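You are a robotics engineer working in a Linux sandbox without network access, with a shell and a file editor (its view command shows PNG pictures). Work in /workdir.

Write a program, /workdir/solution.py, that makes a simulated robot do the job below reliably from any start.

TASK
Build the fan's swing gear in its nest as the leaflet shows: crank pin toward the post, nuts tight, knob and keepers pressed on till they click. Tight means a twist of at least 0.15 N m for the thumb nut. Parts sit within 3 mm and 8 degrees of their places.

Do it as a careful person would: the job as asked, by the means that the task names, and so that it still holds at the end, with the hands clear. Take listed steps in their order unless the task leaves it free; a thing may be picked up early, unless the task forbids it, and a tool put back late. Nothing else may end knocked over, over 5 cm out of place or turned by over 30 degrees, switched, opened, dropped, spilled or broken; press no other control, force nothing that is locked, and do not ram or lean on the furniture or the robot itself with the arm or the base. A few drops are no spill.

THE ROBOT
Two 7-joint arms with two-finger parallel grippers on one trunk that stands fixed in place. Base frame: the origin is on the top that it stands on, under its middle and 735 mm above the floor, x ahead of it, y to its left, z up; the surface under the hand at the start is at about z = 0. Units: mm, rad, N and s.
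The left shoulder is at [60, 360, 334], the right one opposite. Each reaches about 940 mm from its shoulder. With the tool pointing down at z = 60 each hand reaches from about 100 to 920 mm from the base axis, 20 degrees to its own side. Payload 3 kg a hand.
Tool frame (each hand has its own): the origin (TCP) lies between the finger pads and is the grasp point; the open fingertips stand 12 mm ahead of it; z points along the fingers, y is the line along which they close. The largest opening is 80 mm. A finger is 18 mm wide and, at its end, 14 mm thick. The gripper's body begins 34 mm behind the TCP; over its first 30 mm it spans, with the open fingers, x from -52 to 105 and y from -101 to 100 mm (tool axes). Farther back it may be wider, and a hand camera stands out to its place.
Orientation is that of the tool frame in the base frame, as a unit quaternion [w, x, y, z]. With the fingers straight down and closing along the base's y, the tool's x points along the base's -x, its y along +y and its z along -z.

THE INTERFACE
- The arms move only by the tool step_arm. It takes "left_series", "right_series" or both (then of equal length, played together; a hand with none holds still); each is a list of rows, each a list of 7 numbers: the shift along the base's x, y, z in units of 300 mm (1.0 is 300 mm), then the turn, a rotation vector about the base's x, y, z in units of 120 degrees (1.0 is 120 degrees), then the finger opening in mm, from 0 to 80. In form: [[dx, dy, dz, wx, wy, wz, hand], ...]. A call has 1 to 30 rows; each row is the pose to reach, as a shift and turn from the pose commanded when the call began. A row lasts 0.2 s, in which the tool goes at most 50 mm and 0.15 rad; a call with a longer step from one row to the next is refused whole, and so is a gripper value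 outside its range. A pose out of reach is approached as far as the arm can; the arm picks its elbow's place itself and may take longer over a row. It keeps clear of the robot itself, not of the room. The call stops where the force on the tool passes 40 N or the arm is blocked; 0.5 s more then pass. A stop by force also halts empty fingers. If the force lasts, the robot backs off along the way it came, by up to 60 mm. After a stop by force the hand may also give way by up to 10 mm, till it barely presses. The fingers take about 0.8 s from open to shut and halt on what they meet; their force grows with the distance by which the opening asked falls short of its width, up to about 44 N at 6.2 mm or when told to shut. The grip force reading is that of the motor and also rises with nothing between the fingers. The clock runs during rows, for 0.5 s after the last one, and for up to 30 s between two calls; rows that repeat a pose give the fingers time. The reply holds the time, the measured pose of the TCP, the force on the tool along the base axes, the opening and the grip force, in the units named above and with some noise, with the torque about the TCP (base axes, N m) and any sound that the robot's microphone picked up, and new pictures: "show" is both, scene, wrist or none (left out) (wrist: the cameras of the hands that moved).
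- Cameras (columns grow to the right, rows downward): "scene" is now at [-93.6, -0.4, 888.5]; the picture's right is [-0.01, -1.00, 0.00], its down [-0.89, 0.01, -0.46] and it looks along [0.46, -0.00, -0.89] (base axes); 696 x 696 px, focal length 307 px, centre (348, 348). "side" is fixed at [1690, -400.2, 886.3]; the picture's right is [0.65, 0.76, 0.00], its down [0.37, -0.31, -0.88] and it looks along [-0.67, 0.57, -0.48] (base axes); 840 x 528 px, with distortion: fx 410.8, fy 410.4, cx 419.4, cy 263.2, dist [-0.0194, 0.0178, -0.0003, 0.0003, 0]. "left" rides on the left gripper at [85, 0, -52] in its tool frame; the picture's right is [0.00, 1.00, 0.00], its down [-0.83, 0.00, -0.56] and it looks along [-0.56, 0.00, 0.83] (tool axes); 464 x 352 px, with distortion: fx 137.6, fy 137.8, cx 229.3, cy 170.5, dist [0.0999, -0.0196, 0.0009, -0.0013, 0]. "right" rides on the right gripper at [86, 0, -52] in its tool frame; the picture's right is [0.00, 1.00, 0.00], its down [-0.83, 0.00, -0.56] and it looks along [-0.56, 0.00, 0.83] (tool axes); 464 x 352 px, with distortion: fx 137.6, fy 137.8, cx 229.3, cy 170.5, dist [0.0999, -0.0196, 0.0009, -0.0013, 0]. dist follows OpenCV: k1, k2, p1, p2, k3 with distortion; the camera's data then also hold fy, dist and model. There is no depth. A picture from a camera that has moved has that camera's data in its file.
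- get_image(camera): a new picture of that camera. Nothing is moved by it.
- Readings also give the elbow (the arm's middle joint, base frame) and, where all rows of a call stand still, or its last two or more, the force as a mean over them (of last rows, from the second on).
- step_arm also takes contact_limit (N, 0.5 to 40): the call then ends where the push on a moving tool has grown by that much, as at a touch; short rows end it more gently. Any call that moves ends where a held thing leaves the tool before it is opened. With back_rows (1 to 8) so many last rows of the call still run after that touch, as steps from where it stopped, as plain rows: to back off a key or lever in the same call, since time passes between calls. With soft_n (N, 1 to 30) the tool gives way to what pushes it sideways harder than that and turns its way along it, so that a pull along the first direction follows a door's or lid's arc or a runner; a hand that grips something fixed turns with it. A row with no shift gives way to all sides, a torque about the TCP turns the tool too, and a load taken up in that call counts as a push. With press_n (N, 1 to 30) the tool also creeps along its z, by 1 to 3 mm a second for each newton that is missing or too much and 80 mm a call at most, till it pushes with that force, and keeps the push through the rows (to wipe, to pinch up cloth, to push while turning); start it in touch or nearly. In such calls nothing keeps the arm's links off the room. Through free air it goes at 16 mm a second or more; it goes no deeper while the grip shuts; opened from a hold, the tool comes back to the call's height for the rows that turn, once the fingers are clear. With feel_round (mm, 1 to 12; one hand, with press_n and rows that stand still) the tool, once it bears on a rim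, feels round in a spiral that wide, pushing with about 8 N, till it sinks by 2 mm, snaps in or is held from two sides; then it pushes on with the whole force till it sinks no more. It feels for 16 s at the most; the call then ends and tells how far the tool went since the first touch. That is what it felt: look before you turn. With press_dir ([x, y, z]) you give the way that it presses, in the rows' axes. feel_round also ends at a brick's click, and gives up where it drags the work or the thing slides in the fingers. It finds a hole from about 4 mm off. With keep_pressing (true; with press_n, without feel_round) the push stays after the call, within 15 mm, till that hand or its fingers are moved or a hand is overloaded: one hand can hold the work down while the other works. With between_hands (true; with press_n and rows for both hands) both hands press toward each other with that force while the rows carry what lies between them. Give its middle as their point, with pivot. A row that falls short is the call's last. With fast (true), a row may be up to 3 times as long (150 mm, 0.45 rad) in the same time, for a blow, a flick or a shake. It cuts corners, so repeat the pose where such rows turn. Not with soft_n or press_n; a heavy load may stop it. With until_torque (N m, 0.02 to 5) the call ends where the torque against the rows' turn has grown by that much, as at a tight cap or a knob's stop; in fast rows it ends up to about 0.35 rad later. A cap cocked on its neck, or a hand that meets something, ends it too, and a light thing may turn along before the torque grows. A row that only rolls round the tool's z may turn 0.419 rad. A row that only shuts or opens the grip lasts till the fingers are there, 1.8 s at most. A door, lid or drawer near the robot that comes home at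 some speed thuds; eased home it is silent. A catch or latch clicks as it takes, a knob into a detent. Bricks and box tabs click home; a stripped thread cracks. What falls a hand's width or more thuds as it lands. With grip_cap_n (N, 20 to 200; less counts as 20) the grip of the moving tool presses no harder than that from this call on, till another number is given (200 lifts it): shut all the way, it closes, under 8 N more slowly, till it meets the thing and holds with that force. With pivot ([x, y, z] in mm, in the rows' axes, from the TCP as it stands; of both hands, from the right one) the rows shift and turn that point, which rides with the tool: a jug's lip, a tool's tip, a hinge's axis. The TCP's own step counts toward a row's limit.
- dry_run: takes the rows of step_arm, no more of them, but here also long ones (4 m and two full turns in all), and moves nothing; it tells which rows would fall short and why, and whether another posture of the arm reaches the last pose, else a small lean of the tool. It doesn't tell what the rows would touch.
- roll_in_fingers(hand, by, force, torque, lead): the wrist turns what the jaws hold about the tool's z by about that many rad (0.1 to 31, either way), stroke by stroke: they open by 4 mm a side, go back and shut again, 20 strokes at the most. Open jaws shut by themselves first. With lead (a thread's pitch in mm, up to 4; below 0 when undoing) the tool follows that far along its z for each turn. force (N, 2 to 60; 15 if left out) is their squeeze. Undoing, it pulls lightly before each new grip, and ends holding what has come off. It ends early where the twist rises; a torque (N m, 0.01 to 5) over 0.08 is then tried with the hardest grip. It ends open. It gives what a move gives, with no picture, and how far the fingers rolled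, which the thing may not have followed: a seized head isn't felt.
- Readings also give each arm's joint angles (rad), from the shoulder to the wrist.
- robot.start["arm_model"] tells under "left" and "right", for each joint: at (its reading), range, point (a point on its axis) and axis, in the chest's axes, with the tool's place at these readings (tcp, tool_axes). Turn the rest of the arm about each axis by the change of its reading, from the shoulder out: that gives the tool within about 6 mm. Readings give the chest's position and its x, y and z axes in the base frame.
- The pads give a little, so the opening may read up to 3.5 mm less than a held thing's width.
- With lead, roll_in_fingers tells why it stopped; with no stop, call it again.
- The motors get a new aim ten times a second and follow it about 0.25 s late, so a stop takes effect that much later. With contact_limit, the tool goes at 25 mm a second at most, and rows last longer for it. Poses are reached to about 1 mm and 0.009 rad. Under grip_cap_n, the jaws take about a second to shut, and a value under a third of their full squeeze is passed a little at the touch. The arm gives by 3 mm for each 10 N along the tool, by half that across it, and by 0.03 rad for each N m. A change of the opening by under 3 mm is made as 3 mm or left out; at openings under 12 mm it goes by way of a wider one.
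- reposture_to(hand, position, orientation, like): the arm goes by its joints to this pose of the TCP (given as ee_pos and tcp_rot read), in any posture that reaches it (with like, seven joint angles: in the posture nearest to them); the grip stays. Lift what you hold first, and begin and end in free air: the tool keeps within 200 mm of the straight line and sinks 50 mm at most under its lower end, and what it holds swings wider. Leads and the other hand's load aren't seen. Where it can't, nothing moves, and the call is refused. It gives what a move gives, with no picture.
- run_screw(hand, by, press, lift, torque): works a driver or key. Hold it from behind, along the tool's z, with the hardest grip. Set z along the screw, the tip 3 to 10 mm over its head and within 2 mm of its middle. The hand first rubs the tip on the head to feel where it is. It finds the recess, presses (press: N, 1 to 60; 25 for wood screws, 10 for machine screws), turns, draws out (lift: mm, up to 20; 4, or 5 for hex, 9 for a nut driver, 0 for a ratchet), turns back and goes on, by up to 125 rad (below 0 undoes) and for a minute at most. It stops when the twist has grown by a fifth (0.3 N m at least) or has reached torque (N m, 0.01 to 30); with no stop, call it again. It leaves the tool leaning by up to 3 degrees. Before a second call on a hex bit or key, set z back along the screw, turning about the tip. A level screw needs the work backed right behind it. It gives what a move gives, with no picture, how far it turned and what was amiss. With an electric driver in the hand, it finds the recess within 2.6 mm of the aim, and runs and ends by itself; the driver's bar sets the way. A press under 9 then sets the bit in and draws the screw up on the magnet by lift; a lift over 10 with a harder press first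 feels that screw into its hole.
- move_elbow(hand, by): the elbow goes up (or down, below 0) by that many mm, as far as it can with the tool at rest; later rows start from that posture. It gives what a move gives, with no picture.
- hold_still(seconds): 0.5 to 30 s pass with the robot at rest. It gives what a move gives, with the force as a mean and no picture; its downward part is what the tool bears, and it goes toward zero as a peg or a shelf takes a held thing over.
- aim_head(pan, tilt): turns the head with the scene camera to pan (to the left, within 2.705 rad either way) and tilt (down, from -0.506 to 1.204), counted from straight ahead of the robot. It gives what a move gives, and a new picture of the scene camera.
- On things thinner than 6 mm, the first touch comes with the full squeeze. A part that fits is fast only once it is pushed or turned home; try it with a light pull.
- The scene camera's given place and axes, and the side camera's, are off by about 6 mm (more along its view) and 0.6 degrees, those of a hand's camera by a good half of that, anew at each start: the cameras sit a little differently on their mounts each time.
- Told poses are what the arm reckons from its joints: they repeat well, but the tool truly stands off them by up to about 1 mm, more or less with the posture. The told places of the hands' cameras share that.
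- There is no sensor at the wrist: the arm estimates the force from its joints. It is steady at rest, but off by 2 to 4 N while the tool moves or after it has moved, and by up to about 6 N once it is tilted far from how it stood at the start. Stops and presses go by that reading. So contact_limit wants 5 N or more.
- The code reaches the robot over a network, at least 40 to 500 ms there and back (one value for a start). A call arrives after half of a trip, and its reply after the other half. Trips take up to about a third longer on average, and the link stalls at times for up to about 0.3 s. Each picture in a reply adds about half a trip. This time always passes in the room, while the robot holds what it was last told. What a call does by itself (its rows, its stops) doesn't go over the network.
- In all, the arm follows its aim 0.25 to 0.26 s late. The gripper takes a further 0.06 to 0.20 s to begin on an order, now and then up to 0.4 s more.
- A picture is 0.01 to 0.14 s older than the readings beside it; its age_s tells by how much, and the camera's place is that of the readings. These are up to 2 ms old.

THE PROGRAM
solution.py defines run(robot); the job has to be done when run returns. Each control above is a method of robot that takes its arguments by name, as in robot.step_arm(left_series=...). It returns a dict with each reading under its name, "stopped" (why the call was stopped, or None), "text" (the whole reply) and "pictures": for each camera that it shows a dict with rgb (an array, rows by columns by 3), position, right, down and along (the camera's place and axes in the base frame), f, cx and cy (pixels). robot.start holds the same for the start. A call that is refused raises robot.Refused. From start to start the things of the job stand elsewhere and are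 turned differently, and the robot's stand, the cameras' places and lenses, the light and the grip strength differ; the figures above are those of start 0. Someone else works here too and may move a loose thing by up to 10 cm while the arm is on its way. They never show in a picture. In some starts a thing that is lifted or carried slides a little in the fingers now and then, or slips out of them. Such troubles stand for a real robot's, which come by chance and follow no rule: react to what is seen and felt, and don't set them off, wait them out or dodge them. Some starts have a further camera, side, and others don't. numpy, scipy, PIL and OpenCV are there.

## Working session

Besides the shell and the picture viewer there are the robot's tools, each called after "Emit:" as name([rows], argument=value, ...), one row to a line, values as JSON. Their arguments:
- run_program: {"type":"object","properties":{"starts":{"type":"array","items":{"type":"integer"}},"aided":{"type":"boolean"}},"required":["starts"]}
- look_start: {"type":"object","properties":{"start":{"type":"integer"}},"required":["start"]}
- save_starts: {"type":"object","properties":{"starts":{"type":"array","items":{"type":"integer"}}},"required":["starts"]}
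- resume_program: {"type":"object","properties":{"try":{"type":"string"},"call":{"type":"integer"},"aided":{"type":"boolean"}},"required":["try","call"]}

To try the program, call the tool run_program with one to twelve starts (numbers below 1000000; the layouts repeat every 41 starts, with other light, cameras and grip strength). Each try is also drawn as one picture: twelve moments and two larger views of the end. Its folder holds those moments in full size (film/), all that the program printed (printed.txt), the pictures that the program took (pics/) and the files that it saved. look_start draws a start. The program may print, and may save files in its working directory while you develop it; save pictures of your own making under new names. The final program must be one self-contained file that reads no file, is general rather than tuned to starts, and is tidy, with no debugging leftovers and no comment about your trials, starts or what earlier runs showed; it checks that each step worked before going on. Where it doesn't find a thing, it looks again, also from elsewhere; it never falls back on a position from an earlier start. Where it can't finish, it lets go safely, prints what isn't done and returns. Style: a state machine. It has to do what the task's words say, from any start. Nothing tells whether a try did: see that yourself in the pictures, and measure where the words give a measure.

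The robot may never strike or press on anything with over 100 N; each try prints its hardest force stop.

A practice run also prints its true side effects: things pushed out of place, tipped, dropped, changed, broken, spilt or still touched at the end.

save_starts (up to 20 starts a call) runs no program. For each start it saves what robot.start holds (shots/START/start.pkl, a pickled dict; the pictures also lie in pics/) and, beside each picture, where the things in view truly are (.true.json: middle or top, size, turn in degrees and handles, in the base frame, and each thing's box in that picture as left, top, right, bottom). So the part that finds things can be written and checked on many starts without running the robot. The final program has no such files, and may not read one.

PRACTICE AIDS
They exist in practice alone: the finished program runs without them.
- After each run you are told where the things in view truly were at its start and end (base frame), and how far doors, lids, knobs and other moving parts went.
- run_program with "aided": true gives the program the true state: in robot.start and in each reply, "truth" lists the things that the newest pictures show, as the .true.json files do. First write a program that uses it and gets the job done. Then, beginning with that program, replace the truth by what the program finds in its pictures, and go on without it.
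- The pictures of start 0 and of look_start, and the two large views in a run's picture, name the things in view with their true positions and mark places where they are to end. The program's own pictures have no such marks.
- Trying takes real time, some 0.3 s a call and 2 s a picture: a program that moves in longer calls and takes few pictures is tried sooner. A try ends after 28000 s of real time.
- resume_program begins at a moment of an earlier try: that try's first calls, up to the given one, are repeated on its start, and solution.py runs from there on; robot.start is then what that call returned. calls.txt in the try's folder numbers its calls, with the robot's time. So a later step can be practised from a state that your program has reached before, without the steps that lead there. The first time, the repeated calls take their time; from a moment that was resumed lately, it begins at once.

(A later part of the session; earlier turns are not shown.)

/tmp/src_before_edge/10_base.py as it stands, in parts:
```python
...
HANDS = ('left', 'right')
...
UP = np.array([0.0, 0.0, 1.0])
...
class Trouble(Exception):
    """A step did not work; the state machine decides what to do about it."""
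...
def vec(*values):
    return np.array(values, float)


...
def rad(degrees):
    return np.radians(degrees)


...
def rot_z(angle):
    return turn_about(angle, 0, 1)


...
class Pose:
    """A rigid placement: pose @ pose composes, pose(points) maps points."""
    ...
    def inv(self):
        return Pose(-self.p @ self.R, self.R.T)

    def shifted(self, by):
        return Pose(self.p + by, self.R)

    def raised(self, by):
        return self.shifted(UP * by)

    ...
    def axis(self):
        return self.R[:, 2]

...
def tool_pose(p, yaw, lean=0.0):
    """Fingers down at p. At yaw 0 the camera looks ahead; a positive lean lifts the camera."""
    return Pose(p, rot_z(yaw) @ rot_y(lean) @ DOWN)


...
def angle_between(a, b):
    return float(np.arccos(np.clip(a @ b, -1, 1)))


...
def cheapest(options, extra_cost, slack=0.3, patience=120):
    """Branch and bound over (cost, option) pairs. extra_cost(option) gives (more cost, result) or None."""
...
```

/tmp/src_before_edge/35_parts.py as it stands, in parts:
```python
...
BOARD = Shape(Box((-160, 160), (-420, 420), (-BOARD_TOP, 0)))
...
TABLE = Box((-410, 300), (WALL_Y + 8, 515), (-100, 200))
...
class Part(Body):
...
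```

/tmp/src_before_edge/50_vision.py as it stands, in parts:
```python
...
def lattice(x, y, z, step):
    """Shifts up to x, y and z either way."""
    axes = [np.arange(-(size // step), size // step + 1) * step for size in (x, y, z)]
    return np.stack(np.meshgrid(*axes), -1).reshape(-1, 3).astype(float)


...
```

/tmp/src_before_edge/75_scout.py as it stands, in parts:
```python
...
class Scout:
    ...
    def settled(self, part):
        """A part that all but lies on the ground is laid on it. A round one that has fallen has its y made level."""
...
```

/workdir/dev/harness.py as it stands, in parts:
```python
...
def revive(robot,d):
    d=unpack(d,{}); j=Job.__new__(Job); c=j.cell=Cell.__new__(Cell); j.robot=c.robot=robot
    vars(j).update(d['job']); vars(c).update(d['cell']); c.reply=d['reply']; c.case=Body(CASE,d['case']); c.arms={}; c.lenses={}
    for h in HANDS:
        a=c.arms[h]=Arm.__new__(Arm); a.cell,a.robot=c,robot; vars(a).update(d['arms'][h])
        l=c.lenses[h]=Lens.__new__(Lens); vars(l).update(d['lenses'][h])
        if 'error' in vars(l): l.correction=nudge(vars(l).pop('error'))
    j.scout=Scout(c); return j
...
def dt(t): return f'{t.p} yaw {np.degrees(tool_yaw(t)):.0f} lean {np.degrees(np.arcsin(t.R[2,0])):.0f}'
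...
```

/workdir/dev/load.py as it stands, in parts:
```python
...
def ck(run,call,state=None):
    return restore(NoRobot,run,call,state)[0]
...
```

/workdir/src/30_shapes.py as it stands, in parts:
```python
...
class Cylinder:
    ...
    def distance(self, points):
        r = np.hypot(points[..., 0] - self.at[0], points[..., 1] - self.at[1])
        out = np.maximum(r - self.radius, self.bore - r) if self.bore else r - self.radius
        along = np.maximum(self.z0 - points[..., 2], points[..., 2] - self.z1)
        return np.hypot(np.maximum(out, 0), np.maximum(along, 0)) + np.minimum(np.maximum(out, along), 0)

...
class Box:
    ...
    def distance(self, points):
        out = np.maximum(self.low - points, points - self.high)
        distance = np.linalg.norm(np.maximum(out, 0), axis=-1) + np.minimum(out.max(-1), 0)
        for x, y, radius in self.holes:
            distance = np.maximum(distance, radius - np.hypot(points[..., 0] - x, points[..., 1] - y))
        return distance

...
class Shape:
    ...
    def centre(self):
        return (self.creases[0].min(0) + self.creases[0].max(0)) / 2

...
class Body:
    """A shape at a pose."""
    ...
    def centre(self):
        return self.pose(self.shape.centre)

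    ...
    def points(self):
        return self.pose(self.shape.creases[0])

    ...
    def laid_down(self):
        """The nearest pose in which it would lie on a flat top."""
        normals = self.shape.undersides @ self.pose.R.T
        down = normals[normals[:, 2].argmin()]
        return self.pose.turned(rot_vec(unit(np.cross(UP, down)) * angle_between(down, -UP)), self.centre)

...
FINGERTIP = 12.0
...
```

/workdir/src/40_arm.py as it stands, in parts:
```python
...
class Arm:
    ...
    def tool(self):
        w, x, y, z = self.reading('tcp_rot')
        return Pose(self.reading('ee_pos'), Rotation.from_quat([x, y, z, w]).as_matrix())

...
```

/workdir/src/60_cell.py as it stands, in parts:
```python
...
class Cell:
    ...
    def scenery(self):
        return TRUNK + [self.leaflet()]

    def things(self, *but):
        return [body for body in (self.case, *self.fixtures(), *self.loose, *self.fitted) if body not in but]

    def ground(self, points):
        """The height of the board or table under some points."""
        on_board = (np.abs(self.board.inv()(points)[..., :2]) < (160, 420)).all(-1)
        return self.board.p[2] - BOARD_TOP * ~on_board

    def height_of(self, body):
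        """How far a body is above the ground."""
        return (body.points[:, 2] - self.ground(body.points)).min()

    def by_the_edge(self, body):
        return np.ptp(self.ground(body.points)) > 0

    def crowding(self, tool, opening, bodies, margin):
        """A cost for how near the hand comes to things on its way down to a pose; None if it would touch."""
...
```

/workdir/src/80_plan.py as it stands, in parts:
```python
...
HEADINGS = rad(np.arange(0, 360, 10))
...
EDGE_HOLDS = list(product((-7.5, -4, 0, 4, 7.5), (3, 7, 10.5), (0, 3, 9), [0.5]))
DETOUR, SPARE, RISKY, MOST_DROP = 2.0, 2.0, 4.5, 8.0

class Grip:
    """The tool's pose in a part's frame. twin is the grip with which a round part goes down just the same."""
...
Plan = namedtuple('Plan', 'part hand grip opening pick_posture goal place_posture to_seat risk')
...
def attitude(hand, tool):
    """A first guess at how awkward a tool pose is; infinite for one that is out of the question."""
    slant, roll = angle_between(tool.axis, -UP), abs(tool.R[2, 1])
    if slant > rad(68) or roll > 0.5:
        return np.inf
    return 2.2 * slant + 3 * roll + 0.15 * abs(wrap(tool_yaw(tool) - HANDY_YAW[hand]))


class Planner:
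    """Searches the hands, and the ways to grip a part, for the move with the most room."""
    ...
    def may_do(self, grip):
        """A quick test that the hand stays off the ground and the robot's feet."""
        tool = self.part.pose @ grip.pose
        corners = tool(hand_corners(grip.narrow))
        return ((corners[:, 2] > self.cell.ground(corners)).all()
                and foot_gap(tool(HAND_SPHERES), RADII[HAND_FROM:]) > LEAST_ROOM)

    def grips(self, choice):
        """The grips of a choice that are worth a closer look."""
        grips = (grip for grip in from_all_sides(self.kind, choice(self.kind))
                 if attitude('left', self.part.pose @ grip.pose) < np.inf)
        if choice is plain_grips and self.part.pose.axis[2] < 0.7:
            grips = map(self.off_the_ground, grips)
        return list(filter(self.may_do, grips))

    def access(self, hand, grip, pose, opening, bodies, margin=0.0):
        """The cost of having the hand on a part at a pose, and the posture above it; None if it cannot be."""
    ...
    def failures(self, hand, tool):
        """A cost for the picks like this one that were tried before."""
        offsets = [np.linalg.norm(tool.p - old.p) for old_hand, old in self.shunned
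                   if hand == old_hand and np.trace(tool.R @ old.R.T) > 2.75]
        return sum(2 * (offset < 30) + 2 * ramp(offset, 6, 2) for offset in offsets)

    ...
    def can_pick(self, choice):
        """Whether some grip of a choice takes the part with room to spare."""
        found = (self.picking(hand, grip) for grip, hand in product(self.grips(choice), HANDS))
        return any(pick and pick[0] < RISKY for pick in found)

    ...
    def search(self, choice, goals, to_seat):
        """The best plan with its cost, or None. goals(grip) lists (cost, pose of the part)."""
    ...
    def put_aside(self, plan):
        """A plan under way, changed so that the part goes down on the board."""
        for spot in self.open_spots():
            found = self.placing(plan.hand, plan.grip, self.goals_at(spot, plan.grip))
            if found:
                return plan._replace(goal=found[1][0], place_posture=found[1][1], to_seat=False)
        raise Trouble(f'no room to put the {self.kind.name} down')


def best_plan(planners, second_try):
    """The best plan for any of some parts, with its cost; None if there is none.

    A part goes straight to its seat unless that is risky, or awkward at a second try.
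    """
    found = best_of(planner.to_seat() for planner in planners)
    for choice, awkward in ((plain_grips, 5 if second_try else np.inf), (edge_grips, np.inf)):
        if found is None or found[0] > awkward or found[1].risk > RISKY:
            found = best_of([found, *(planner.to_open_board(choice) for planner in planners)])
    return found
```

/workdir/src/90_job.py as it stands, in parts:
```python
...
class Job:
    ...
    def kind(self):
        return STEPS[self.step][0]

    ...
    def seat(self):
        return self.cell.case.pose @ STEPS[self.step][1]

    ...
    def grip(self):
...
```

```bash
cd /workdir && python3 - <<'E'
def sub(f,a,b):
    s=open(f).read(); assert s.count(a)==1,(f,a,s.count(a)); open(f,'w').write(s.replace(a,b))
f='src/80_plan.py'
sub(f,"        return list(filter(self.may_do, grips))","        return sorted(filter(self.may_do, grips), key=lambda grip: grip.cost)")
sub(f,"        return ((corners[:, 2] > self.cell.ground(corners)).all()","        return (grip.cost < np.inf and (corners[:, 2] > self.cell.ground(corners)).all()")
sub(f,'''    slant, roll = angle_between(tool.axis, -UP), abs(tool.R[2, 1])
    if slant > rad(68) or roll > 0.5:
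        return np.inf
    return 2.2 * slant + 3 * roll''','''    upright, roll = -tool.R[2, 2], abs(tool.R[2, 1])
    if upright < 0.375 or roll > 0.5:
        return np.inf
    return 2.2 * np.arccos(min(upright, 1)) + 3 * roll''')
E
cat > dev/falls.py <<'E'
# random resting places for fallen parts, from the checkpoints of earlier runs
exec(open('/workdir/dev/load.py').read())
RUNS=[f'032_start{s}' for s in (82,95,99,91,85,83,86,94)]+[f'029_start{s}' for s in (10,46,48,49,52)]
_ck={}
def sample(seed):
    rng=np.random.default_rng(seed); run=RUNS[rng.integers(len(RUNS))]
    if run not in _ck: _ck.clear(); _ck[run]=pickle.load(open(f'/workdir/runs/{run}/ck.pkl','rb'))
    C=_ck[run]; step=int(rng.integers(14)); key=min(k for k in C if k[1]==step and k[2]=='approach')
    j=revive(NoRobot,C[key]); c=j.cell; part=j.part; start=part.centre; kind=part.kind; j.shunned=[]
    for _ in range(2000):
        f=rng.uniform(0,0.85)**2; at=start+f*(j.seat.p-start)+rng.normal(0,25,3)
        part.pose=Pose(R=Rotation.random(random_state=rng.integers(1e9)).as_matrix())
        for _ in range(2):
            part.pose=part.laid_down()
        if kind.height>30 and abs(part.pose.axis[2])>0.95: continue
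        if kind.sides and abs(part.pose.axis[2])<0.9 and rng.random()<0.8: continue
        part.pose=part.pose.shifted((at-part.centre)*(1,1,0))
        if c.by_the_edge(part) or TABLE.distance(c.board.inv()(part.points)).max()>0: continue
        part.pose=part.pose.raised(-c.height_of(part))
        if min(b.distance(part.points).min() for b in c.things(part)+c.scenery())>0.1: break
    if kind.two_ended and part.pose.axis[2]<0: part.pose=part.pose@kind.flip
    j.scout.settled(part); return j,part
def where(j,part):
    c=j.cell; r=np.hypot(part.centre[0]-60,abs(part.centre[1])-360)
    near=sorted((round(b.distance(part.points).min()),'case' if b is c.case else getattr(getattr(b,'kind',None),'name','fix')) for b in c.things(part))[:2]
    edge=Body(BOARD,c.board).distance(part.points).min() if c.ground(part.centre)<5 else None
    return f'{part.kind.name} {part.centre.round()} z{part.pose.axis[2]:.2f} r{r:.0f} {near}'+(f' edge {edge:.0f}' if edge is not None else '')
E
cat > /tmp/f1.py <<'E'
exec(open('/workdir/dev/falls.py').read())
for seed in range(int(sys.argv[1]),int(sys.argv[2]),2):
    j,part=sample(seed); c=j.cell; pl=Planner(c,part,j.seat,[]); t0=time.time()
    res='plain' if pl.can_pick(plain_grips) else 'edge' if pl.can_pick(edge_grips) else None
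    if not res:
        res='NONE'
        for p in c.loose:
            if p is not part and np.linalg.norm(p.centre-part.centre)<130 and Planner(c,part,j.seat,[],c.things(part,p)).can_pick(plain_grips): res='blocker '+p.kind.name; break
    print(seed,res,'|',where(j,part),round(time.time()-t0),flush=True)
E
(timeout 1500 python3 /tmp/f1.py 0 600 > /tmp/f1a.txt 2>&1 &); (timeout 1500 python3 /tmp/f1.py 1 600 > /tmp/f1b.txt 2>&1 &) ; sleep 570; cat /tmp/f1[ab].txt | awk '{print $2}' | sort | uniq -c;  cat /tmp/f1[ab].txt | grep -v " plain"
```

```text
     41 NONE
      6 blocker
     26 edge
    527 plain
16 NONE | lid [ 439. -218.   61.] z-0.00 r405 [(36, 'fix'), (45, 'link')] 5
40 NONE | link [ 344. -214.   15.] z1.00 r320 [(2, 'fix'), (25, 'fix')] 3
42 NONE | link [ 346. -109.   46.] z-0.00 r381 [(0, 'fix'), (45, 'fix')] 30
44 blocker clutch spindle | idler axle [250. 326.  14.] z-0.00 r193 [(4, 'fix'), (44, 'fix')] 11
56 edge | link [ 303. -134.   14.] z1.00 r332 [(17, 'fix'), (35, 'fix')] 0
80 NONE | link [369. -81.  14.] z1.00 r416 [(8, 'fix'), (22, 'case')] 1
84 edge | link [318. -95.  14.] z1.00 r370 [(9, 'fix'), (11, 'case')] 2
96 NONE | link [387. -35.  40.] z0.00 r461 [(6, 'lid'), (13, 'fix')] 0
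114 NONE | link [ 357. -239.   46.] z0.00 r320 [(14, 'fix'), (61, 'fix')] 34
124 edge | link [ 348. -193.   14.] z1.00 r333 [(12, 'fix'), (89, 'fix')] 1
162 blocker crank gear | idler axle [232. 376.  15.] z0.00 r173 [(15, 'fix'), (16, 'crank gear')] 11
166 NONE | link [ 351. -233.   44.] z0.00 r318 [(13, 'fix'), (61, 'keeper')] 28
178 NONE | link [ 336. -252.   15.] z1.00 r297 [(9, 'fix'), (45, 'fix')] 1
186 NONE | lid [ 410. -137.   58.] z-0.00 r415 [(24, 'link'), (29, 'fix')] 0
200 edge | thumb nut [ 185. -147.    9.] z0.85 r247 [(64, 'fix'), (129, 'fix')] edge 3 2
210 edge | link [ 323. -142.   14.] z1.00 r342 [(3, 'fix'), (72, 'fix')] 3
214 blocker clutch spindle | idler axle [308. 323.  15.] z0.00 r251 [(16, 'crank gear'), (19, 'fix')] 11
224 NONE | lid [426. -22.  48.] z0.58 r498 [(6, 'case'), (6, 'fix')] 0
252 NONE | lid [ 412. -195.   60.] z-0.00 r389 [(47, 'keeper'), (53, 'link')] 0
276 NONE | pull knob [ 171. -369.   10.] z-0.00 r112 [(185, 'keeper'), (200, 'fix')] edge 18 2
288 NONE | link [ 375. -260.   47.] z-0.00 r330 [(32, 'fix'), (81, 'keeper')] 37
296 edge | thumb nut [389. -18.  21.] z0.85 r475 [(2, 'case'), (5, 'fix')] 14
302 NONE | link [403. -60.  36.] z-0.00 r456 [(15, 'case'), (16, 'fix')] 0
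310 NONE | lid [ 445. -166.   62.] z0.00 r431 [(65, 'link'), (69, 'fix')] 0
338 NONE | link [312. -63.  45.] z-0.00 r390 [(21, 'fix'), (32, 'fix')] 25
344 edge | thumb nut [ 231. -359.   21.] z0.86 r171 [(9, 'pull knob'), (95, 'keeper')] 5
420 NONE | link [ 371. -187.   38.] z-0.00 r356 [(28, 'fix'), (72, 'fix')] 0
424 edge | link [ 317. -121.   14.] z1.00 r350 [(4, 'fix'), (30, 'fix')] 1
430 NONE | link [ 362. -111.   32.] z-0.00 r391 [(17, 'fix'), (25, 'fix')] 0
444 NONE | pull knob [ 167. -373.   10.] z-0.00 r108 [(187, 'keeper'), (206, 'fix')] edge 20 2
464 NONE | lid [418. -99.  60.] z0.11 r444 [(27, 'link'), (31, 'fix')] 0
482 edge | link [ 328. -151.   48.] z-0.00 r340 [(15, 'fix'), (67, 'fix')] 35
492 edge | thumb nut [ 326. -130.   20.] z0.86 r352 [(10, 'case'), (16, 'fix')] 10
498 edge | link [271. -28.  14.] z1.00 r393 [(18, 'fix'), (22, 'fix')] 4
500 edge | lid [ 396. -201.   70.] z-0.00 r372 [(41, 'link'), (42, 'fix')] 2
552 blocker crank gear | idler axle [311. 304.  15.] z-0.00 r257 [(11, 'crank gear'), (11, 'fix')] 13
556 edge | link [276. -49.  14.] z1.00 r379 [(10, 'fix'), (34, 'fix')] 5
562 edge | thumb nut [ 236. -388.    9.] z0.85 r179 [(50, 'pull knob'), (79, 'keeper')] edge 6 2
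568 NONE | link [397. -70.  14.] z1.00 r445 [(9, 'fix'), (23, 'case')] 1
570 NONE | link [ 266. -182.   46.] z0.00 r273 [(38, 'fix'), (68, 'fix')] 27
1 edge | lid [336. -71.  70.] z-0.00 r399 [(22, 'keeper'), (29, 'fix')] 6
17 edge | pull knob [ 154. -262.    9.] z-1.00 r135 [(164, 'fix'), (185, 'fix')] edge 37 10
19 NONE | worm gear [425. -27.  23.] z-0.56 r494 [(5, 'fix'), (11, 'case')] 51
21 NONE | link [333. -42.  14.] z1.00 r420 [(1, 'fix'), (3, 'case')] 3
23 edge | thumb nut [ 161. -220.    9.] z0.86 r173 [(124, 'fix'), (147, 'pull knob')] edge 26 5
25 NONE | clutch spindle [208. 294.  19.] z-0.14 r162 [(12, 'fix'), (13, 'fix')] 12
47 NONE | link [ 353. -116.   21.] z0.00 r381 [(2, 'fix'), (19, 'fix')] 0
87 edge | lid [ 429. -110.   23.] z-1.00 r446 [(4, 'fix'), (10, 'case')] 12
97 edge | thumb nut [406. -34.  21.] z0.86 r476 [(20, 'fix'), (23, 'case')] 10
135 NONE | lid [ 350. -236.   40.] z0.74 r316 [(6, 'keeper'), (51, 'keeper')] 0
141 edge | link [ 321. -202.   14.] z1.00 r305 [(16, 'fix'), (25, 'fix')] 0
167 blocker crank gear | idler axle [301. 324.  14.] z-0.00 r243 [(3, 'fix'), (9, 'crank gear')] 15
175 NONE | lid [ 467. -142.   23.] z-1.00 r462 [(62, 'fix'), (72, 'case')] 36
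203 edge | link [337. -87.  14.] z1.00 r389 [(19, 'fix'), (26, 'fix')] 4
229 NONE | keeper [334.   3.  18.] z0.00 r450 [(1, 'fix'), (4, 'case')] 4
231 NONE | lid [ 427. -416.   62.] z-0.00 r372 [(30, 'keeper'), (104, 'pull knob')] 0
251 NONE | lid [ 465. -179.   23.] z-1.00 r444 [(75, 'fix'), (75, 'link')] 43
257 NONE | link [ 357. -105.   28.] z0.00 r392 [(2, 'fix'), (28, 'fix')] 0
277 NONE | lid [ 452. -111.   61.] z0.00 r464 [(59, 'link'), (61, 'fix')] 0
283 NONE | link [ 357. -139.   32.] z0.00 r370 [(4, 'fix'), (48, 'fix')] 0
305 NONE | link [369. -98.  37.] z-0.00 r405 [(24, 'fix'), (31, 'fix')] 0
307 NONE | thumb nut [ 338. -145.   20.] z0.86 r352 [(0, 'case'), (0, 'fix')] 15
415 edge | link [ 348. -119.   14.] z1.00 r375 [(2, 'fix'), (42, 'fix')] 2
429 edge | lid [ 441. -230.   70.] z0.00 r403 [(55, 'keeper'), (100, 'link')] 1
467 NONE | lid [ 410. -330.   47.] z0.61 r351 [(24, 'link'), (28, 'keeper')] 0
469 NONE | lid [ 432. -161.   61.] z0.00 r422 [(42, 'link'), (45, 'fix')] 0
527 NONE | lid [ 453. -141.   62.] z0.00 r450 [(56, 'fix'), (56, 'link')] 0
529 edge | idler axle [253. 235.  15.] z0.00 r230 [(12, 'fix'), (24, 'fix')] 12
533 edge | lid [ 386. -237.   23.] z1.00 r349 [(4, 'fix'), (7, 'link')] 4
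541 edge | link [362. -90.  14.] z1.00 r405 [(15, 'fix'), (17, 'fix')] 2
581 NONE | lid [ 431. -158.   40.] z0.74 r423 [(35, 'link'), (37, 'fix')] 0
583 blocker clutch spindle | idler axle [186. 337.  15.] z0.00 r128 [(13, 'fix'), (24, 'clutch spindle')] 8
597 NONE | link [ 343. -159.   14.] z1.00 r347 [(8, 'fix'), (35, 'fix')] 1
```

```bash
cd /workdir && python3 - <<'E'
def sub(f,a,b):
    s=open(f).read(); assert s.count(a)==1,(f,a,s.count(a)); open(f,'w').write(s.replace(a,b))
f='src/80_plan.py'
sub(f,"        if choice is plain_grips and self.part.pose.axis[2] < 0.7:\n","        if choice is plain_grips:\n")
sub(f,'''        raise Trouble(f'no room to put the {self.kind.name} down')
''','''        raise Trouble(f'no room to put the {self.kind.name} down')

    def touches(self):
        """The ways to set the shut fingertips on the part's top, as (cost, hand, grip, posture above), cheapest first."""
        part, size = self.part, self.kind.shape.radius
        top = vec(*part.centre[:2], part.points[:, 2].max() - 0.6) + lattice(size, size, 0, 1)
        top = top[part.distance(top) < 0]
        wanted = part.centre + lattice(1, 1, 0, 1) * 0.6 * size
        spots = top[np.unique(np.linalg.norm(top - wanted[:, None], axis=-1).argmin(1))] if len(top) else []
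        touches = []
        for spot, yaw, lean, hand in product(spots, HEADINGS[::2], rad(np.arange(-30, 51, 10)), HANDS):
            tool = tool_pose((0, 0, 0), yaw, lean)
            tool = tool.shifted(spot + TOUCH_GAP * UP - tool((-9 * np.sign(lean), 0, FINGERTIP)))
            cost = attitude(hand, tool) + self.failures(hand, tool) + np.linalg.norm(spot - part.centre) / size
            touches.append((cost, hand, Grip(part.pose.inv() @ tool, 0, 0)))
        return touches

    def free_run(self, way):
        """The poses through which the part can slide in a direction, at steps of 5 mm."""
        cell, poses = self.cell, []
        level = cell.ground(self.part.centre)
        for distance in range(5, 65, 5):
            moved = Part(self.kind, self.part.pose.shifted(distance * way))
            solid = moved.centre + np.linspace(0, 1, 6)[:, None, None] * (moved.points - moved.centre)
            gap = min(body.distance(solid).min() for body in self.others + cell.scenery())
            if gap < 0 or (cell.ground(solid) != level).any() or TABLE.distance(cell.board.inv()(solid)).max() > 0:
                break
            poses.append(moved.pose)
        return poses

    def drag(self):
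        """A plan to draw the part over the ground to where it can be gripped. One that would roll goes along its axis."""
        touches = [(cost, (hand, grip)) for cost, hand, grip in self.touches()]
        start = lru_cache(None)(lambda hand, grip: self.access(hand, grip, self.part.pose, 0, self.others + [self.part], 2.5))

        def stroke(poses, option):
            hand, grip = option
            if not start(hand, grip) or any(self.cell.crowding(pose @ grip.pose, 0, self.others, 0) is None for pose in poses):
                return None
            end = self.access(hand, grip, poses[-1], 0, self.others)
            plan = Plan(self.part, hand, grip, 0, start(hand, grip)[1], poses[-1], None, False, 0)
            return end and (start(hand, grip)[0] + end[0], plan)

        axis = self.part.pose.axis
        rolls = self.kind.fits is None and abs(axis[2]) < 0.5
        ways = rot_z(np.arctan2(axis[1], axis[0]) + HEADINGS[::3])[:, :, 0]
        runs = [(DRAG + 6 * rolls * (1 - (way @ axis) ** 2) + abs(steps - 9) / 6, run[:steps])
                for way in ways for run in [self.free_run(way)] for steps in {len(run), min(len(run), 7)} if steps > 1]

        def complete(poses):
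            moved = Planner(self.cell, Part(self.kind, poses[-1]), self.seat, [], self.others)
            found = cheapest(touches, partial(stroke, poses), patience=20)
            return found if found and moved.can_pick(plain_grips) else None

        return cheapest(runs, complete, patience=2)
''')
sub(f,"DETOUR, SPARE, RISKY, MOST_DROP = 2.0, 2.0, 4.5, 8.0","DETOUR, DRAG, SPARE, RISKY = 2.0, 4.0, 2.0, 4.5\nMOST_DROP, TOUCH_GAP = 8.0, 3.2")
E
cat > /tmp/f2.py <<'E'
exec(open('/workdir/dev/falls.py').read())
seeds=[int(l.split()[0]) for l in open(sys.argv[1]) if ' plain' not in l and not (('lid' in l.split('|')[1][:5] or 'link' in l.split('|')[1][:6]) and not re.search(r'z-?1\.00',l))]
for seed in seeds:
    j,part=sample(seed); c=j.cell; pl=Planner(c,part,j.seat,[]); t0=time.time()
    if pl.can_pick(plain_grips): print(seed,'plain |',where(j,part),flush=True); continue
    e=pl.can_pick(edge_grips); t0=time.time(); f=pl.drag()
    print(seed,'edge' if e else '----','NODRAG' if not f else f'drag {f[0]:.1f} {(f[1].goal.p-part.pose.p)[:2].round()} {dt(part.pose@f[1].grip.pose).split("]")[1]}','|',where(j,part),round(time.time()-t0),flush=True)
E
(timeout 560 python3 /tmp/f2.py /tmp/f1a.txt > /tmp/f2a.txt 2>&1 &); timeout 560 python3 /tmp/f2.py /tmp/f1b.txt > /tmp/f2b.txt 2>&1 ; sleep 10; cat /tmp/f2[ab].txt
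```

```text
40 ---- drag 5.7 [35. 19.]  yaw -60 lean -0 | link [ 344. -214.   15.] z1.00 r320 [(2, 'fix'), (25, 'fix')] 4
44 ---- drag 12.1 [ 1. 60.]  yaw 140 lean -10 | idler axle [250. 326.  14.] z-0.00 r193 [(4, 'fix'), (44, 'fix')] 15
56 edge drag 5.4 [-31.  25.]  yaw 20 lean -0 | link [ 303. -134.   14.] z1.00 r332 [(17, 'fix'), (35, 'fix')] 9
80 ---- drag 6.0 [-34.  -9.]  yaw -80 lean 0 | link [369. -81.  14.] z1.00 r416 [(8, 'fix'), (22, 'case')] 9
84 plain | link [318. -95.  14.] z1.00 r370 [(9, 'fix'), (11, 'case')]
124 edge drag 5.3 [-35.  -5.]  yaw -60 lean 0 | link [ 348. -193.   14.] z1.00 r333 [(12, 'fix'), (89, 'fix')] 4
162 ---- NODRAG | idler axle [232. 376.  15.] z0.00 r173 [(15, 'fix'), (16, 'crank gear')] 3
178 ---- drag 5.6 [-35.   1.]  yaw -100 lean -0 | link [ 336. -252.   15.] z1.00 r297 [(9, 'fix'), (45, 'fix')] 2
200 plain | thumb nut [ 185. -147.    9.] z0.85 r247 [(64, 'fix'), (129, 'fix')] edge 3
210 plain | link [ 323. -142.   14.] z1.00 r342 [(3, 'fix'), (72, 'fix')]
214 ---- NODRAG | idler axle [308. 323.  15.] z0.00 r251 [(16, 'crank gear'), (19, 'fix')] 2
276 ---- NODRAG | pull knob [ 171. -369.   10.] z-0.00 r112 [(185, 'keeper'), (200, 'fix')] edge 18 12
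296 edge drag 8.4 [ 25. -24.]  yaw 80 lean 0 | thumb nut [389. -18.  21.] z0.85 r475 [(2, 'case'), (5, 'fix')] 9
344 plain | thumb nut [ 231. -359.   21.] z0.86 r171 [(9, 'pull knob'), (95, 'keeper')]
424 edge drag 5.7 [-21. -28.]  yaw -60 lean -0 | link [ 317. -121.   14.] z1.00 r350 [(4, 'fix'), (30, 'fix')] 4
444 ---- NODRAG | pull knob [ 167. -373.   10.] z-0.00 r108 [(187, 'keeper'), (206, 'fix')] edge 20 12
492 plain | thumb nut [ 326. -130.   20.] z0.86 r352 [(10, 'case'), (16, 'fix')]
498 plain | link [271. -28.  14.] z1.00 r393 [(18, 'fix'), (22, 'fix')]
552 ---- NODRAG | idler axle [311. 304.  15.] z-0.00 r257 [(11, 'crank gear'), (11, 'fix')] 10
556 plain | link [276. -49.  14.] z1.00 r379 [(10, 'fix'), (34, 'fix')]
562 plain | thumb nut [ 236. -388.    9.] z0.85 r179 [(50, 'pull knob'), (79, 'keeper')] edge 6
568 ---- drag 4.9 [-31. -33.]  yaw -40 lean 0 | link [397. -70.  14.] z1.00 r445 [(9, 'fix'), (23, 'case')] 6
17 edge drag 13.5 [36. 18.]  yaw -100 lean -30 | pull knob [ 154. -262.    9.] z-1.00 r135 [(164, 'fix'), (185, 'fix')] edge 37 24
19 ---- drag 6.1 [ 30. -18.]  yaw 40 lean -0 | worm gear [425. -27.  23.] z-0.56 r494 [(5, 'fix'), (11, 'case')] 11
21 ---- drag 6.7 [  6. -34.]  yaw -40 lean 0 | link [333. -42.  14.] z1.00 r420 [(1, 'fix'), (3, 'case')] 2
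23 plain | thumb nut [ 161. -220.    9.] z0.86 r173 [(124, 'fix'), (147, 'pull knob')] edge 26
25 ---- drag 9.0 [ -7. -60.]  yaw 180 lean -20 | clutch spindle [208. 294.  19.] z-0.14 r162 [(12, 'fix'), (13, 'fix')] 11
87 edge drag 5.6 [  7. -34.]  yaw 40 lean 0 | lid [ 429. -110.   23.] z-1.00 r446 [(4, 'fix'), (10, 'case')] 19
97 plain | thumb nut [406. -34.  21.] z0.86 r476 [(20, 'fix'), (23, 'case')]
141 plain | link [ 321. -202.   14.] z1.00 r305 [(16, 'fix'), (25, 'fix')]
167 ---- NODRAG | idler axle [301. 324.  14.] z-0.00 r243 [(3, 'fix'), (9, 'crank gear')] 2
175 ---- drag 5.6 [-26. -24.]  yaw -40 lean -0 | lid [ 467. -142.   23.] z-1.00 r462 [(62, 'fix'), (72, 'case')] 10
203 edge drag 5.2 [ 29. -41.]  yaw 100 lean 0 | link [337. -87.  14.] z1.00 r389 [(19, 'fix'), (26, 'fix')] 5
229 ---- drag 11.3 [ 25. -25.]  yaw -20 lean 10 | keeper [334.   3.  18.] z0.00 r450 [(1, 'fix'), (4, 'case')] 2
251 ---- drag 5.6 [-7. 34.]  yaw 40 lean -0 | lid [ 465. -179.   23.] z-1.00 r444 [(75, 'fix'), (75, 'link')] 7
307 ---- drag 7.1 [-26.  24.]  yaw 20 lean -0 | thumb nut [ 338. -145.   20.] z0.86 r352 [(0, 'case'), (0, 'fix')] 9
415 edge drag 5.9 [29. 34.]  yaw -40 lean 0 | link [ 348. -119.   14.] z1.00 r375 [(2, 'fix'), (42, 'fix')] 4
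529 edge drag 5.9 [-32. -13.]  yaw 120 lean 0 | idler axle [253. 235.  15.] z0.00 r230 [(12, 'fix'), (24, 'fix')] 4
533 edge drag 5.3 [ 23. -27.]  yaw -40 lean 0 | lid [ 386. -237.   23.] z1.00 r349 [(4, 'fix'), (7, 'link')] 5
541 plain | link [362. -90.  14.] z1.00 r405 [(15, 'fix'), (17, 'fix')]
583 ---- NODRAG | idler axle [186. 337.  15.] z0.00 r128 [(13, 'fix'), (24, 'clutch spindle')] 10
597 ---- drag 5.6 [34. -7.]  yaw 80 lean -0 | link [ 343. -159.   14.] z1.00 r347 [(8, 'fix'), (35, 'fix')] 6
```

```bash
cd /workdir; wc -l src/*.py; cat src/80_plan.py
```

```text
   129 src/10_base.py
   115 src/20_kin.py
   203 src/30_shapes.py
   105 src/35_parts.py
   277 src/40_arm.py
   236 src/50_vision.py
   193 src/60_cell.py
   203 src/70_find.py
   106 src/75_scout.py
   314 src/80_plan.py
   439 src/90_job.py
  2320 total


# ---------------------------------------------------------------- choosing a grip

HEADINGS = rad(np.arange(0, 360, 10))
LEANS = rad(np.arange(-180, 180, 7.5))
# How far beside and ahead of the TCP the grip point lies, how far it is moved up the part, and what that costs.
PLAIN_HOLDS = [(0, 6, 0, 0.0), (0, 3, 0, 0.3), (0, 8.5, 0, 0.6), (0, 7, 4, 1.2)]
FACE_HOLDS = [(0, 6, 0, 1.5), (0, 10, 0, 2.0), (0, 14, 0, 3.0)]
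EDGE_HOLDS = list(product((-7.5, -4, 0, 4, 7.5), (3, 7, 10.5), (0, 3, 9), [0.5]))
DETOUR, DRAG, SPARE, RISKY = 2.0, 4.0, 2.0, 4.5
MOST_DROP, TOUCH_GAP = 8.0, 3.2


class Grip:
    """The tool's pose in a part's frame. twin is the grip with which a round part goes down just the same."""

    def __init__(self, pose, width, cost, twin=None):
        self.pose, self.width, self.cost, self.twin = pose, width, cost, twin or self
        self.wide, self.narrow = round(min(width + 11, 80)), round(max(width + 6, 13))


# A part is picked with a hand and a grip, and goes to its seat or down on the board for a new grip.
Plan = namedtuple('Plan', 'part hand grip opening pick_posture goal place_posture to_seat risk')


def grips_across(kind, holds):
    places = [(kind.grip, kind.width, 0)] + [(z * UP, width, SPARE) for z, width in kind.spare]
    for (point, width, extra), lean, (aside, ahead, up, cost) in product(places, LEANS, holds):
        tool = tool_pose(point + up * np.sign(np.cos(lean)) * UP, 0, lean)
        yield Grip(tool @ Pose((aside, 0, -ahead)), width, cost + extra)


def grips_on_faces(kind, holds):
    """The grips on the two ends of a round part."""
    for side, (aside, ahead, up, cost) in product(SIDES, holds):
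        if kind.fits is None and kind.height < 70 and not up:
            tool = Pose(kind.shape.centre, rot_vec(vec(side * np.pi / 2, 0, 0)))
            yield Grip(tool @ Pose((aside, 0, -ahead)), kind.height, cost)


@lru_cache(None)
def plain_grips(kind):
    return [*grips_across(kind, PLAIN_HOLDS), *grips_on_faces(kind, FACE_HOLDS)]


@lru_cache(None)
def edge_grips(kind):
    """Grips for tight places, which hold a part with only an edge or a corner of the pads."""
    grips = [*grips_across(kind, EDGE_HOLDS), *grips_on_faces(kind, EDGE_HOLDS)]
    return [grip for grip in (drawn_back(kind, grip, (0, 0, 0)) for grip in grips) if grip.cost < np.inf]


def from_all_sides(kind, grips):
    """Yields the grips turned round a part and, if its ends are alike, end for end."""
    for grip, heading in product(grips, HEADINGS if kind.sides is None else rad(kind.sides)):
        turned = Grip(grip.pose.turned(rot_z(heading), kind.grip), grip.width, grip.cost, grip if kind.fits is None else None)
        yield turned
        if kind.two_ended:
            yield Grip(kind.flip @ turned.pose, grip.width, grip.cost, turned.twin)


def bite(kind, grip):
    """How far the pads lie on the part, in mm along the tool's x and z taken together."""
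    pad = lattice(9, 0, 9, 0.5) + (0, grip.width / 2 - 0.4, FINGERTIP - 9)
    touching = pad[(kind.shape.distance(grip.pose([pad, pad * (1, -1, 1)])) < 0).all(0)]
    return np.linalg.norm(np.ptp(touching, axis=0)) if len(touching) else 0.0


@lru_cache(None)
def drawn_back(kind, grip, shift):
    """A grip moved by a shift in the tool's frame, with a cost for the hold that this loses."""
    moved = Grip(grip.pose @ Pose(shift), grip.width, 0)
    hold = bite(kind, moved)
    moved.cost = grip.cost + 0.5 + 8 / hold if hold > 3 else np.inf
    return moved


def attitude(hand, tool):
    """A first guess at how awkward a tool pose is; infinite for one that is out of the question."""
    upright, roll = -tool.R[2, 2], abs(tool.R[2, 1])
    if upright < 0.375 or roll > 0.5:
        return np.inf
    return 2.2 * np.arccos(min(upright, 1)) + 3 * roll + 0.15 * abs(wrap(tool_yaw(tool) - HANDY_YAW[hand]))


class Planner:
    """Searches the hands, and the ways to grip a part, for the move with the most room."""

    def __init__(self, cell, part, seat, shunned, others=None):
        self.cell, self.part, self.kind, self.seat, self.shunned = cell, part, part.kind, seat, shunned
        self.others = others or cell.things(part)
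        self.picking, self.grips = lru_cache(None)(self.picking), lru_cache(None)(self.grips)

    def off_the_ground(self, grip):
        """A grip, raised if the fingers would meet the ground."""
        tool = self.part.pose @ grip.pose
        tips = tool(fingertips(grip.wide))
        lack = (self.cell.ground(tips) + 1 - tips[:, 2]).max()
        if lack < 0.15:
            return grip
        upward = tool.R[2] * (1, 0, 1)
        shift = (lack * upward / (upward @ upward)).round(1)
        twin = drawn_back(self.kind, grip.twin, tuple(shift))
        return Grip(grip.pose @ Pose(shift), grip.width, twin.cost, twin)

    def may_do(self, grip):
        """A quick test that the hand stays off the ground and the robot's feet."""
        tool = self.part.pose @ grip.pose
        corners = tool(hand_corners(grip.narrow))
        return (grip.cost < np.inf and (corners[:, 2] > self.cell.ground(corners)).all()
                and foot_gap(tool(HAND_SPHERES), RADII[HAND_FROM:]) > LEAST_ROOM)

    def grips(self, choice):
        """The grips of a choice that are worth a closer look."""
        grips = (grip for grip in from_all_sides(self.kind, choice(self.kind))
                 if attitude('left', self.part.pose @ grip.pose) < np.inf)
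        if choice is plain_grips:
            grips = map(self.off_the_ground, grips)
        return sorted(filter(self.may_do, grips), key=lambda grip: grip.cost)

    def access(self, hand, grip, pose, opening, bodies, margin=0.0):
        """The cost of having the hand on a part at a pose, and the posture above it; None if it cannot be."""
        tool = pose @ grip.pose
        crowding = self.cell.crowding(tool, opening, bodies, margin)
        if crowding is None:
            return None
        lowest = min(tool(hand_points(opening))[:, 2].min(), Part(self.kind, pose).points[:, 2].min())
        found = self.cell.arms[hand].posture_for(tool, SAFE_HEIGHT - lowest)
        return found and (crowding + 0.5 * found[0], found[1])

    def failures(self, hand, tool):
        """A cost for the picks like this one that were tried before."""
        offsets = [np.linalg.norm(tool.p - old.p) for old_hand, old in self.shunned
                   if hand == old_hand and np.trace(tool.R @ old.R.T) > 2.75]
        return sum(2 * (offset < 30) + 2 * ramp(offset, 6, 2) for offset in offsets)

    def picking(self, hand, grip):
        """The cost of taking the part with a grip, the opening for that and the posture above it; or None."""
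        def reach(opening):
            found = self.access(hand, grip, self.part.pose, opening, self.others + [self.part], 2.5)
            return found and (found[0], (opening, found[1]))

        found = cheapest([(0, grip.wide), (1.5, grip.narrow)], reach)
        if found:
            eye = (self.part.pose @ grip.pose).raised(20)(self.cell.lenses[hand].on_tool.p)
            return found[0] + 1.5 * any(body.hides(self.part.centre[None], eye)[0] for body in self.others), found[1]

    def can_pick(self, choice):
        """Whether some grip of a choice takes the part with room to spare."""
        found = (self.picking(hand, grip) for grip, hand in product(self.grips(choice), HANDS))
        return any(pick and pick[0] < RISKY for pick in found)

    def placing(self, hand, grip, goals):
        """The best of some (cost, pose of the part): its cost, the pose and the posture above it; or None."""
        def reach(pose):
            found = self.access(hand, grip, pose, grip.narrow, self.others)
            return found and (found[0], (pose, found[1]))
        return cheapest([(cost + attitude(hand, pose @ grip.pose), pose) for cost, pose in goals], reach)

    def search(self, choice, goals, to_seat):
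        """The best plan with its cost, or None. goals(grip) lists (cost, pose of the part)."""
        goals = lru_cache(None)(goals)

        @lru_cache(None)
        def least(hand, grip):
            return min((cost + attitude(hand, pose @ grip.pose) for cost, pose in goals(grip)), default=np.inf)

        @lru_cache(None)
        def placing(hand, grip):
            return self.placing(hand, grip, goals(grip))

        def complete(option):
            hand, grip = option
            start = self.picking(hand, grip)
            end = start and placing(hand, grip.twin)
            if end:
                goal = end[1][0] @ grip.twin.pose @ grip.pose.inv()
                risk = start[0] + self.failures(hand, self.part.pose @ grip.pose)
                plan = Plan(self.part, hand, grip, *start[1], goal, end[1][1], to_seat, risk)
                return start[0] + end[0] - least(hand, grip.twin), plan

        options = []
        for hand, grip in product(HANDS, self.grips(choice)):
            tool = self.part.pose @ grip.pose
            cost = attitude(hand, tool) + grip.cost + 0.1 * (hand != self.cell.active)
            if cost < np.inf:
                options.append((cost + self.failures(hand, tool) + least(hand, grip.twin), (hand, grip)))
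        return cheapest(options, complete)

    def to_seat(self):
        """A plan to fit the part. One that can stand is gripped from above, and a nut right along its axis."""
        slant = rad(1 if self.kind is NUT else 50 if self.kind.tilt == 0 else 180)
        turns = HEADINGS if self.kind.fits is None else rad(self.kind.fits)
        goals = [(0.0, self.seat @ Pose(R=rot_z(turn))) for turn in turns]
        return self.search(plain_grips, lambda grip: goals if angle_between(grip.pose.axis, -UP) <= slant else [], True)

    def goals_at(self, spot, grip):
        """The ways to put the part down at a spot, the cheaper the nearer they are to how it should rest.

        One that cannot stand is easiest to take up again with its top toward the robot.
        """
        goals = []
        for lean in rad(np.arange(-60, 61, 7.5)):
            tool = tool_pose((0, 0, 0), 0, lean)
            part = Part(self.kind, tool @ grip.pose.inv())
            bottom = part.points[:, 2].min()
            drop = max(bottom - tool(hand_corners(grip.narrow))[:, 2].min() + 1.2, 0)
            pose = part.pose.shifted(spot - part.centre * (1, 1, 0) + UP * (drop - bottom))
            tilt = np.arccos(np.clip(abs(pose.axis[2]) if self.kind.two_ended else pose.axis[2], -1, 1))
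            if drop < MOST_DROP:
                cost = DETOUR + 10 * abs(tilt - self.kind.tilt) + 0.4 * drop
                goals += [(cost, pose.turned(rot_z(turn), spot)) for turn in HEADINGS[::3]]
        return [(cost + self.kind.tilt * (1 + pose.axis[0]), pose) for cost, pose in goals]

    def can_be_fitted_from(self, spot):
        """Whether a part that cannot stand could go to its seat from where it would lie at a spot."""
        lying = Part(self.kind, Pose(R=rot_y(-self.kind.tilt)))
        lying.pose = lying.laid_down()
        lying.pose = lying.pose.shifted(spot - (*lying.centre[:2], lying.points[:, 2].min()))
        return Planner(self.cell, lying, self.seat, [], self.others).to_seat() is not None

    def open_spots(self):
        """Yields places on the board with much room round them, far enough apart to be worth trying each."""
        points = self.cell.board(lattice(130, 300, 0, 10))
        room = np.min([body.distance(points + 4 * UP) for body in self.others], 0)
        from_foot = np.hypot(points[:, 0] - SHOULDER[0], np.abs(points[:, 1]) + SHOULDER[1])
        from_edge = 160 - np.abs(points[:, 0] - self.cell.board.p[0])
        cost = np.linalg.norm(points - self.part.centre, axis=1) / 20 - np.minimum(from_foot, 320) / 5
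        cost -= np.minimum(room, 60) + np.minimum(from_edge, 60) / 2
        spots = []
        for point in points[cost.argsort()]:
            if len(spots) < 12 and all(np.linalg.norm(point - spot) > 70 for spot in spots):
                spots.append(point)
                if self.kind.tilt == 0 or self.can_be_fitted_from(point):
                    yield point

    def to_open_board(self, choice):
        """A plan to put the part down so that it can be gripped in a better way."""
        return best_of(self.search(choice, partial(self.goals_at, spot), False) for spot in islice(self.open_spots(), 2))

    def put_aside(self, plan):
        """A plan under way, changed so that the part goes down on the board."""
        for spot in self.open_spots():
            found = self.placing(plan.hand, plan.grip, self.goals_at(spot, plan.grip))
            if found:
                return plan._replace(goal=found[1][0], place_posture=found[1][1], to_seat=False)
        raise Trouble(f'no room to put the {self.kind.name} down')

    def touches(self):
        """The ways to set the shut fingertips on the part's top, as (cost, hand, grip, posture above), cheapest first."""
        part, size = self.part, self.kind.shape.radius
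        top = vec(*part.centre[:2], part.points[:, 2].max() - 0.6) + lattice(size, size, 0, 1)
        top = top[part.distance(top) < 0]
        wanted = part.centre + lattice(1, 1, 0, 1) * 0.6 * size
        spots = top[np.unique(np.linalg.norm(top - wanted[:, None], axis=-1).argmin(1))] if len(top) else []
        touches = []
        for spot, yaw, lean, hand in product(spots, HEADINGS[::2], rad(np.arange(-30, 51, 10)), HANDS):
            tool = tool_pose((0, 0, 0), yaw, lean)
            tool = tool.shifted(spot + TOUCH_GAP * UP - tool((-9 * np.sign(lean), 0, FINGERTIP)))
            cost = attitude(hand, tool) + self.failures(hand, tool) + np.linalg.norm(spot - part.centre) / size
            touches.append((cost, hand, Grip(part.pose.inv() @ tool, 0, 0)))
        return touches

    def free_run(self, way):
        """The poses through which the part can slide in a direction, at steps of 5 mm."""
        cell, poses = self.cell, []
        level = cell.ground(self.part.centre)
        for distance in range(5, 65, 5):
            moved = Part(self.kind, self.part.pose.shifted(distance * way))
            solid = moved.centre + np.linspace(0, 1, 6)[:, None, None] * (moved.points - moved.centre)
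            gap = min(body.distance(solid).min() for body in self.others + cell.scenery())
            if gap < 0 or (cell.ground(solid) != level).any() or TABLE.distance(cell.board.inv()(solid)).max() > 0:
                break
            poses.append(moved.pose)
        return poses

    def drag(self):
        """A plan to draw the part over the ground to where it can be gripped. One that would roll goes along its axis."""
        touches = [(cost, (hand, grip)) for cost, hand, grip in self.touches()]
        start = lru_cache(None)(lambda hand, grip: self.access(hand, grip, self.part.pose, 0, self.others + [self.part], 2.5))

        def stroke(poses, option):
            hand, grip = option
            if not start(hand, grip) or any(self.cell.crowding(pose @ grip.pose, 0, self.others, 0) is None for pose in poses):
                return None
            end = self.access(hand, grip, poses[-1], 0, self.others)
            plan = Plan(self.part, hand, grip, 0, start(hand, grip)[1], poses[-1], None, False, 0)
            return end and (start(hand, grip)[0] + end[0], plan)

        axis = self.part.pose.axis
        rolls = self.kind.fits is None and abs(axis[2]) < 0.5
        ways = rot_z(np.arctan2(axis[1], axis[0]) + HEADINGS[::3])[:, :, 0]
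        runs = [(DRAG + 6 * rolls * (1 - (way @ axis) ** 2) + abs(steps - 9) / 6, run[:steps])
                for way in ways for run in [self.free_run(way)] for steps in {len(run), min(len(run), 7)} if steps > 1]

        def complete(poses):
            moved = Planner(self.cell, Part(self.kind, poses[-1]), self.seat, [], self.others)
            found = cheapest(touches, partial(stroke, poses), patience=20)
            return found if found and moved.can_pick(plain_grips) else None

        return cheapest(runs, complete, patience=2)


def best_plan(planners, second_try):
    """The best plan for any of some parts, with its cost; None if there is none.

    A part goes straight to its seat unless that is risky, or awkward at a second try.
    """
    found = best_of(planner.to_seat() for planner in planners)
    for choice, awkward in ((plain_grips, 5 if second_try else np.inf), (edge_grips, np.inf)):
        if found is None or found[0] > awkward or found[1].risk > RISKY:
            found = best_of([found, *(planner.to_open_board(choice) for planner in planners)])
    return found
```

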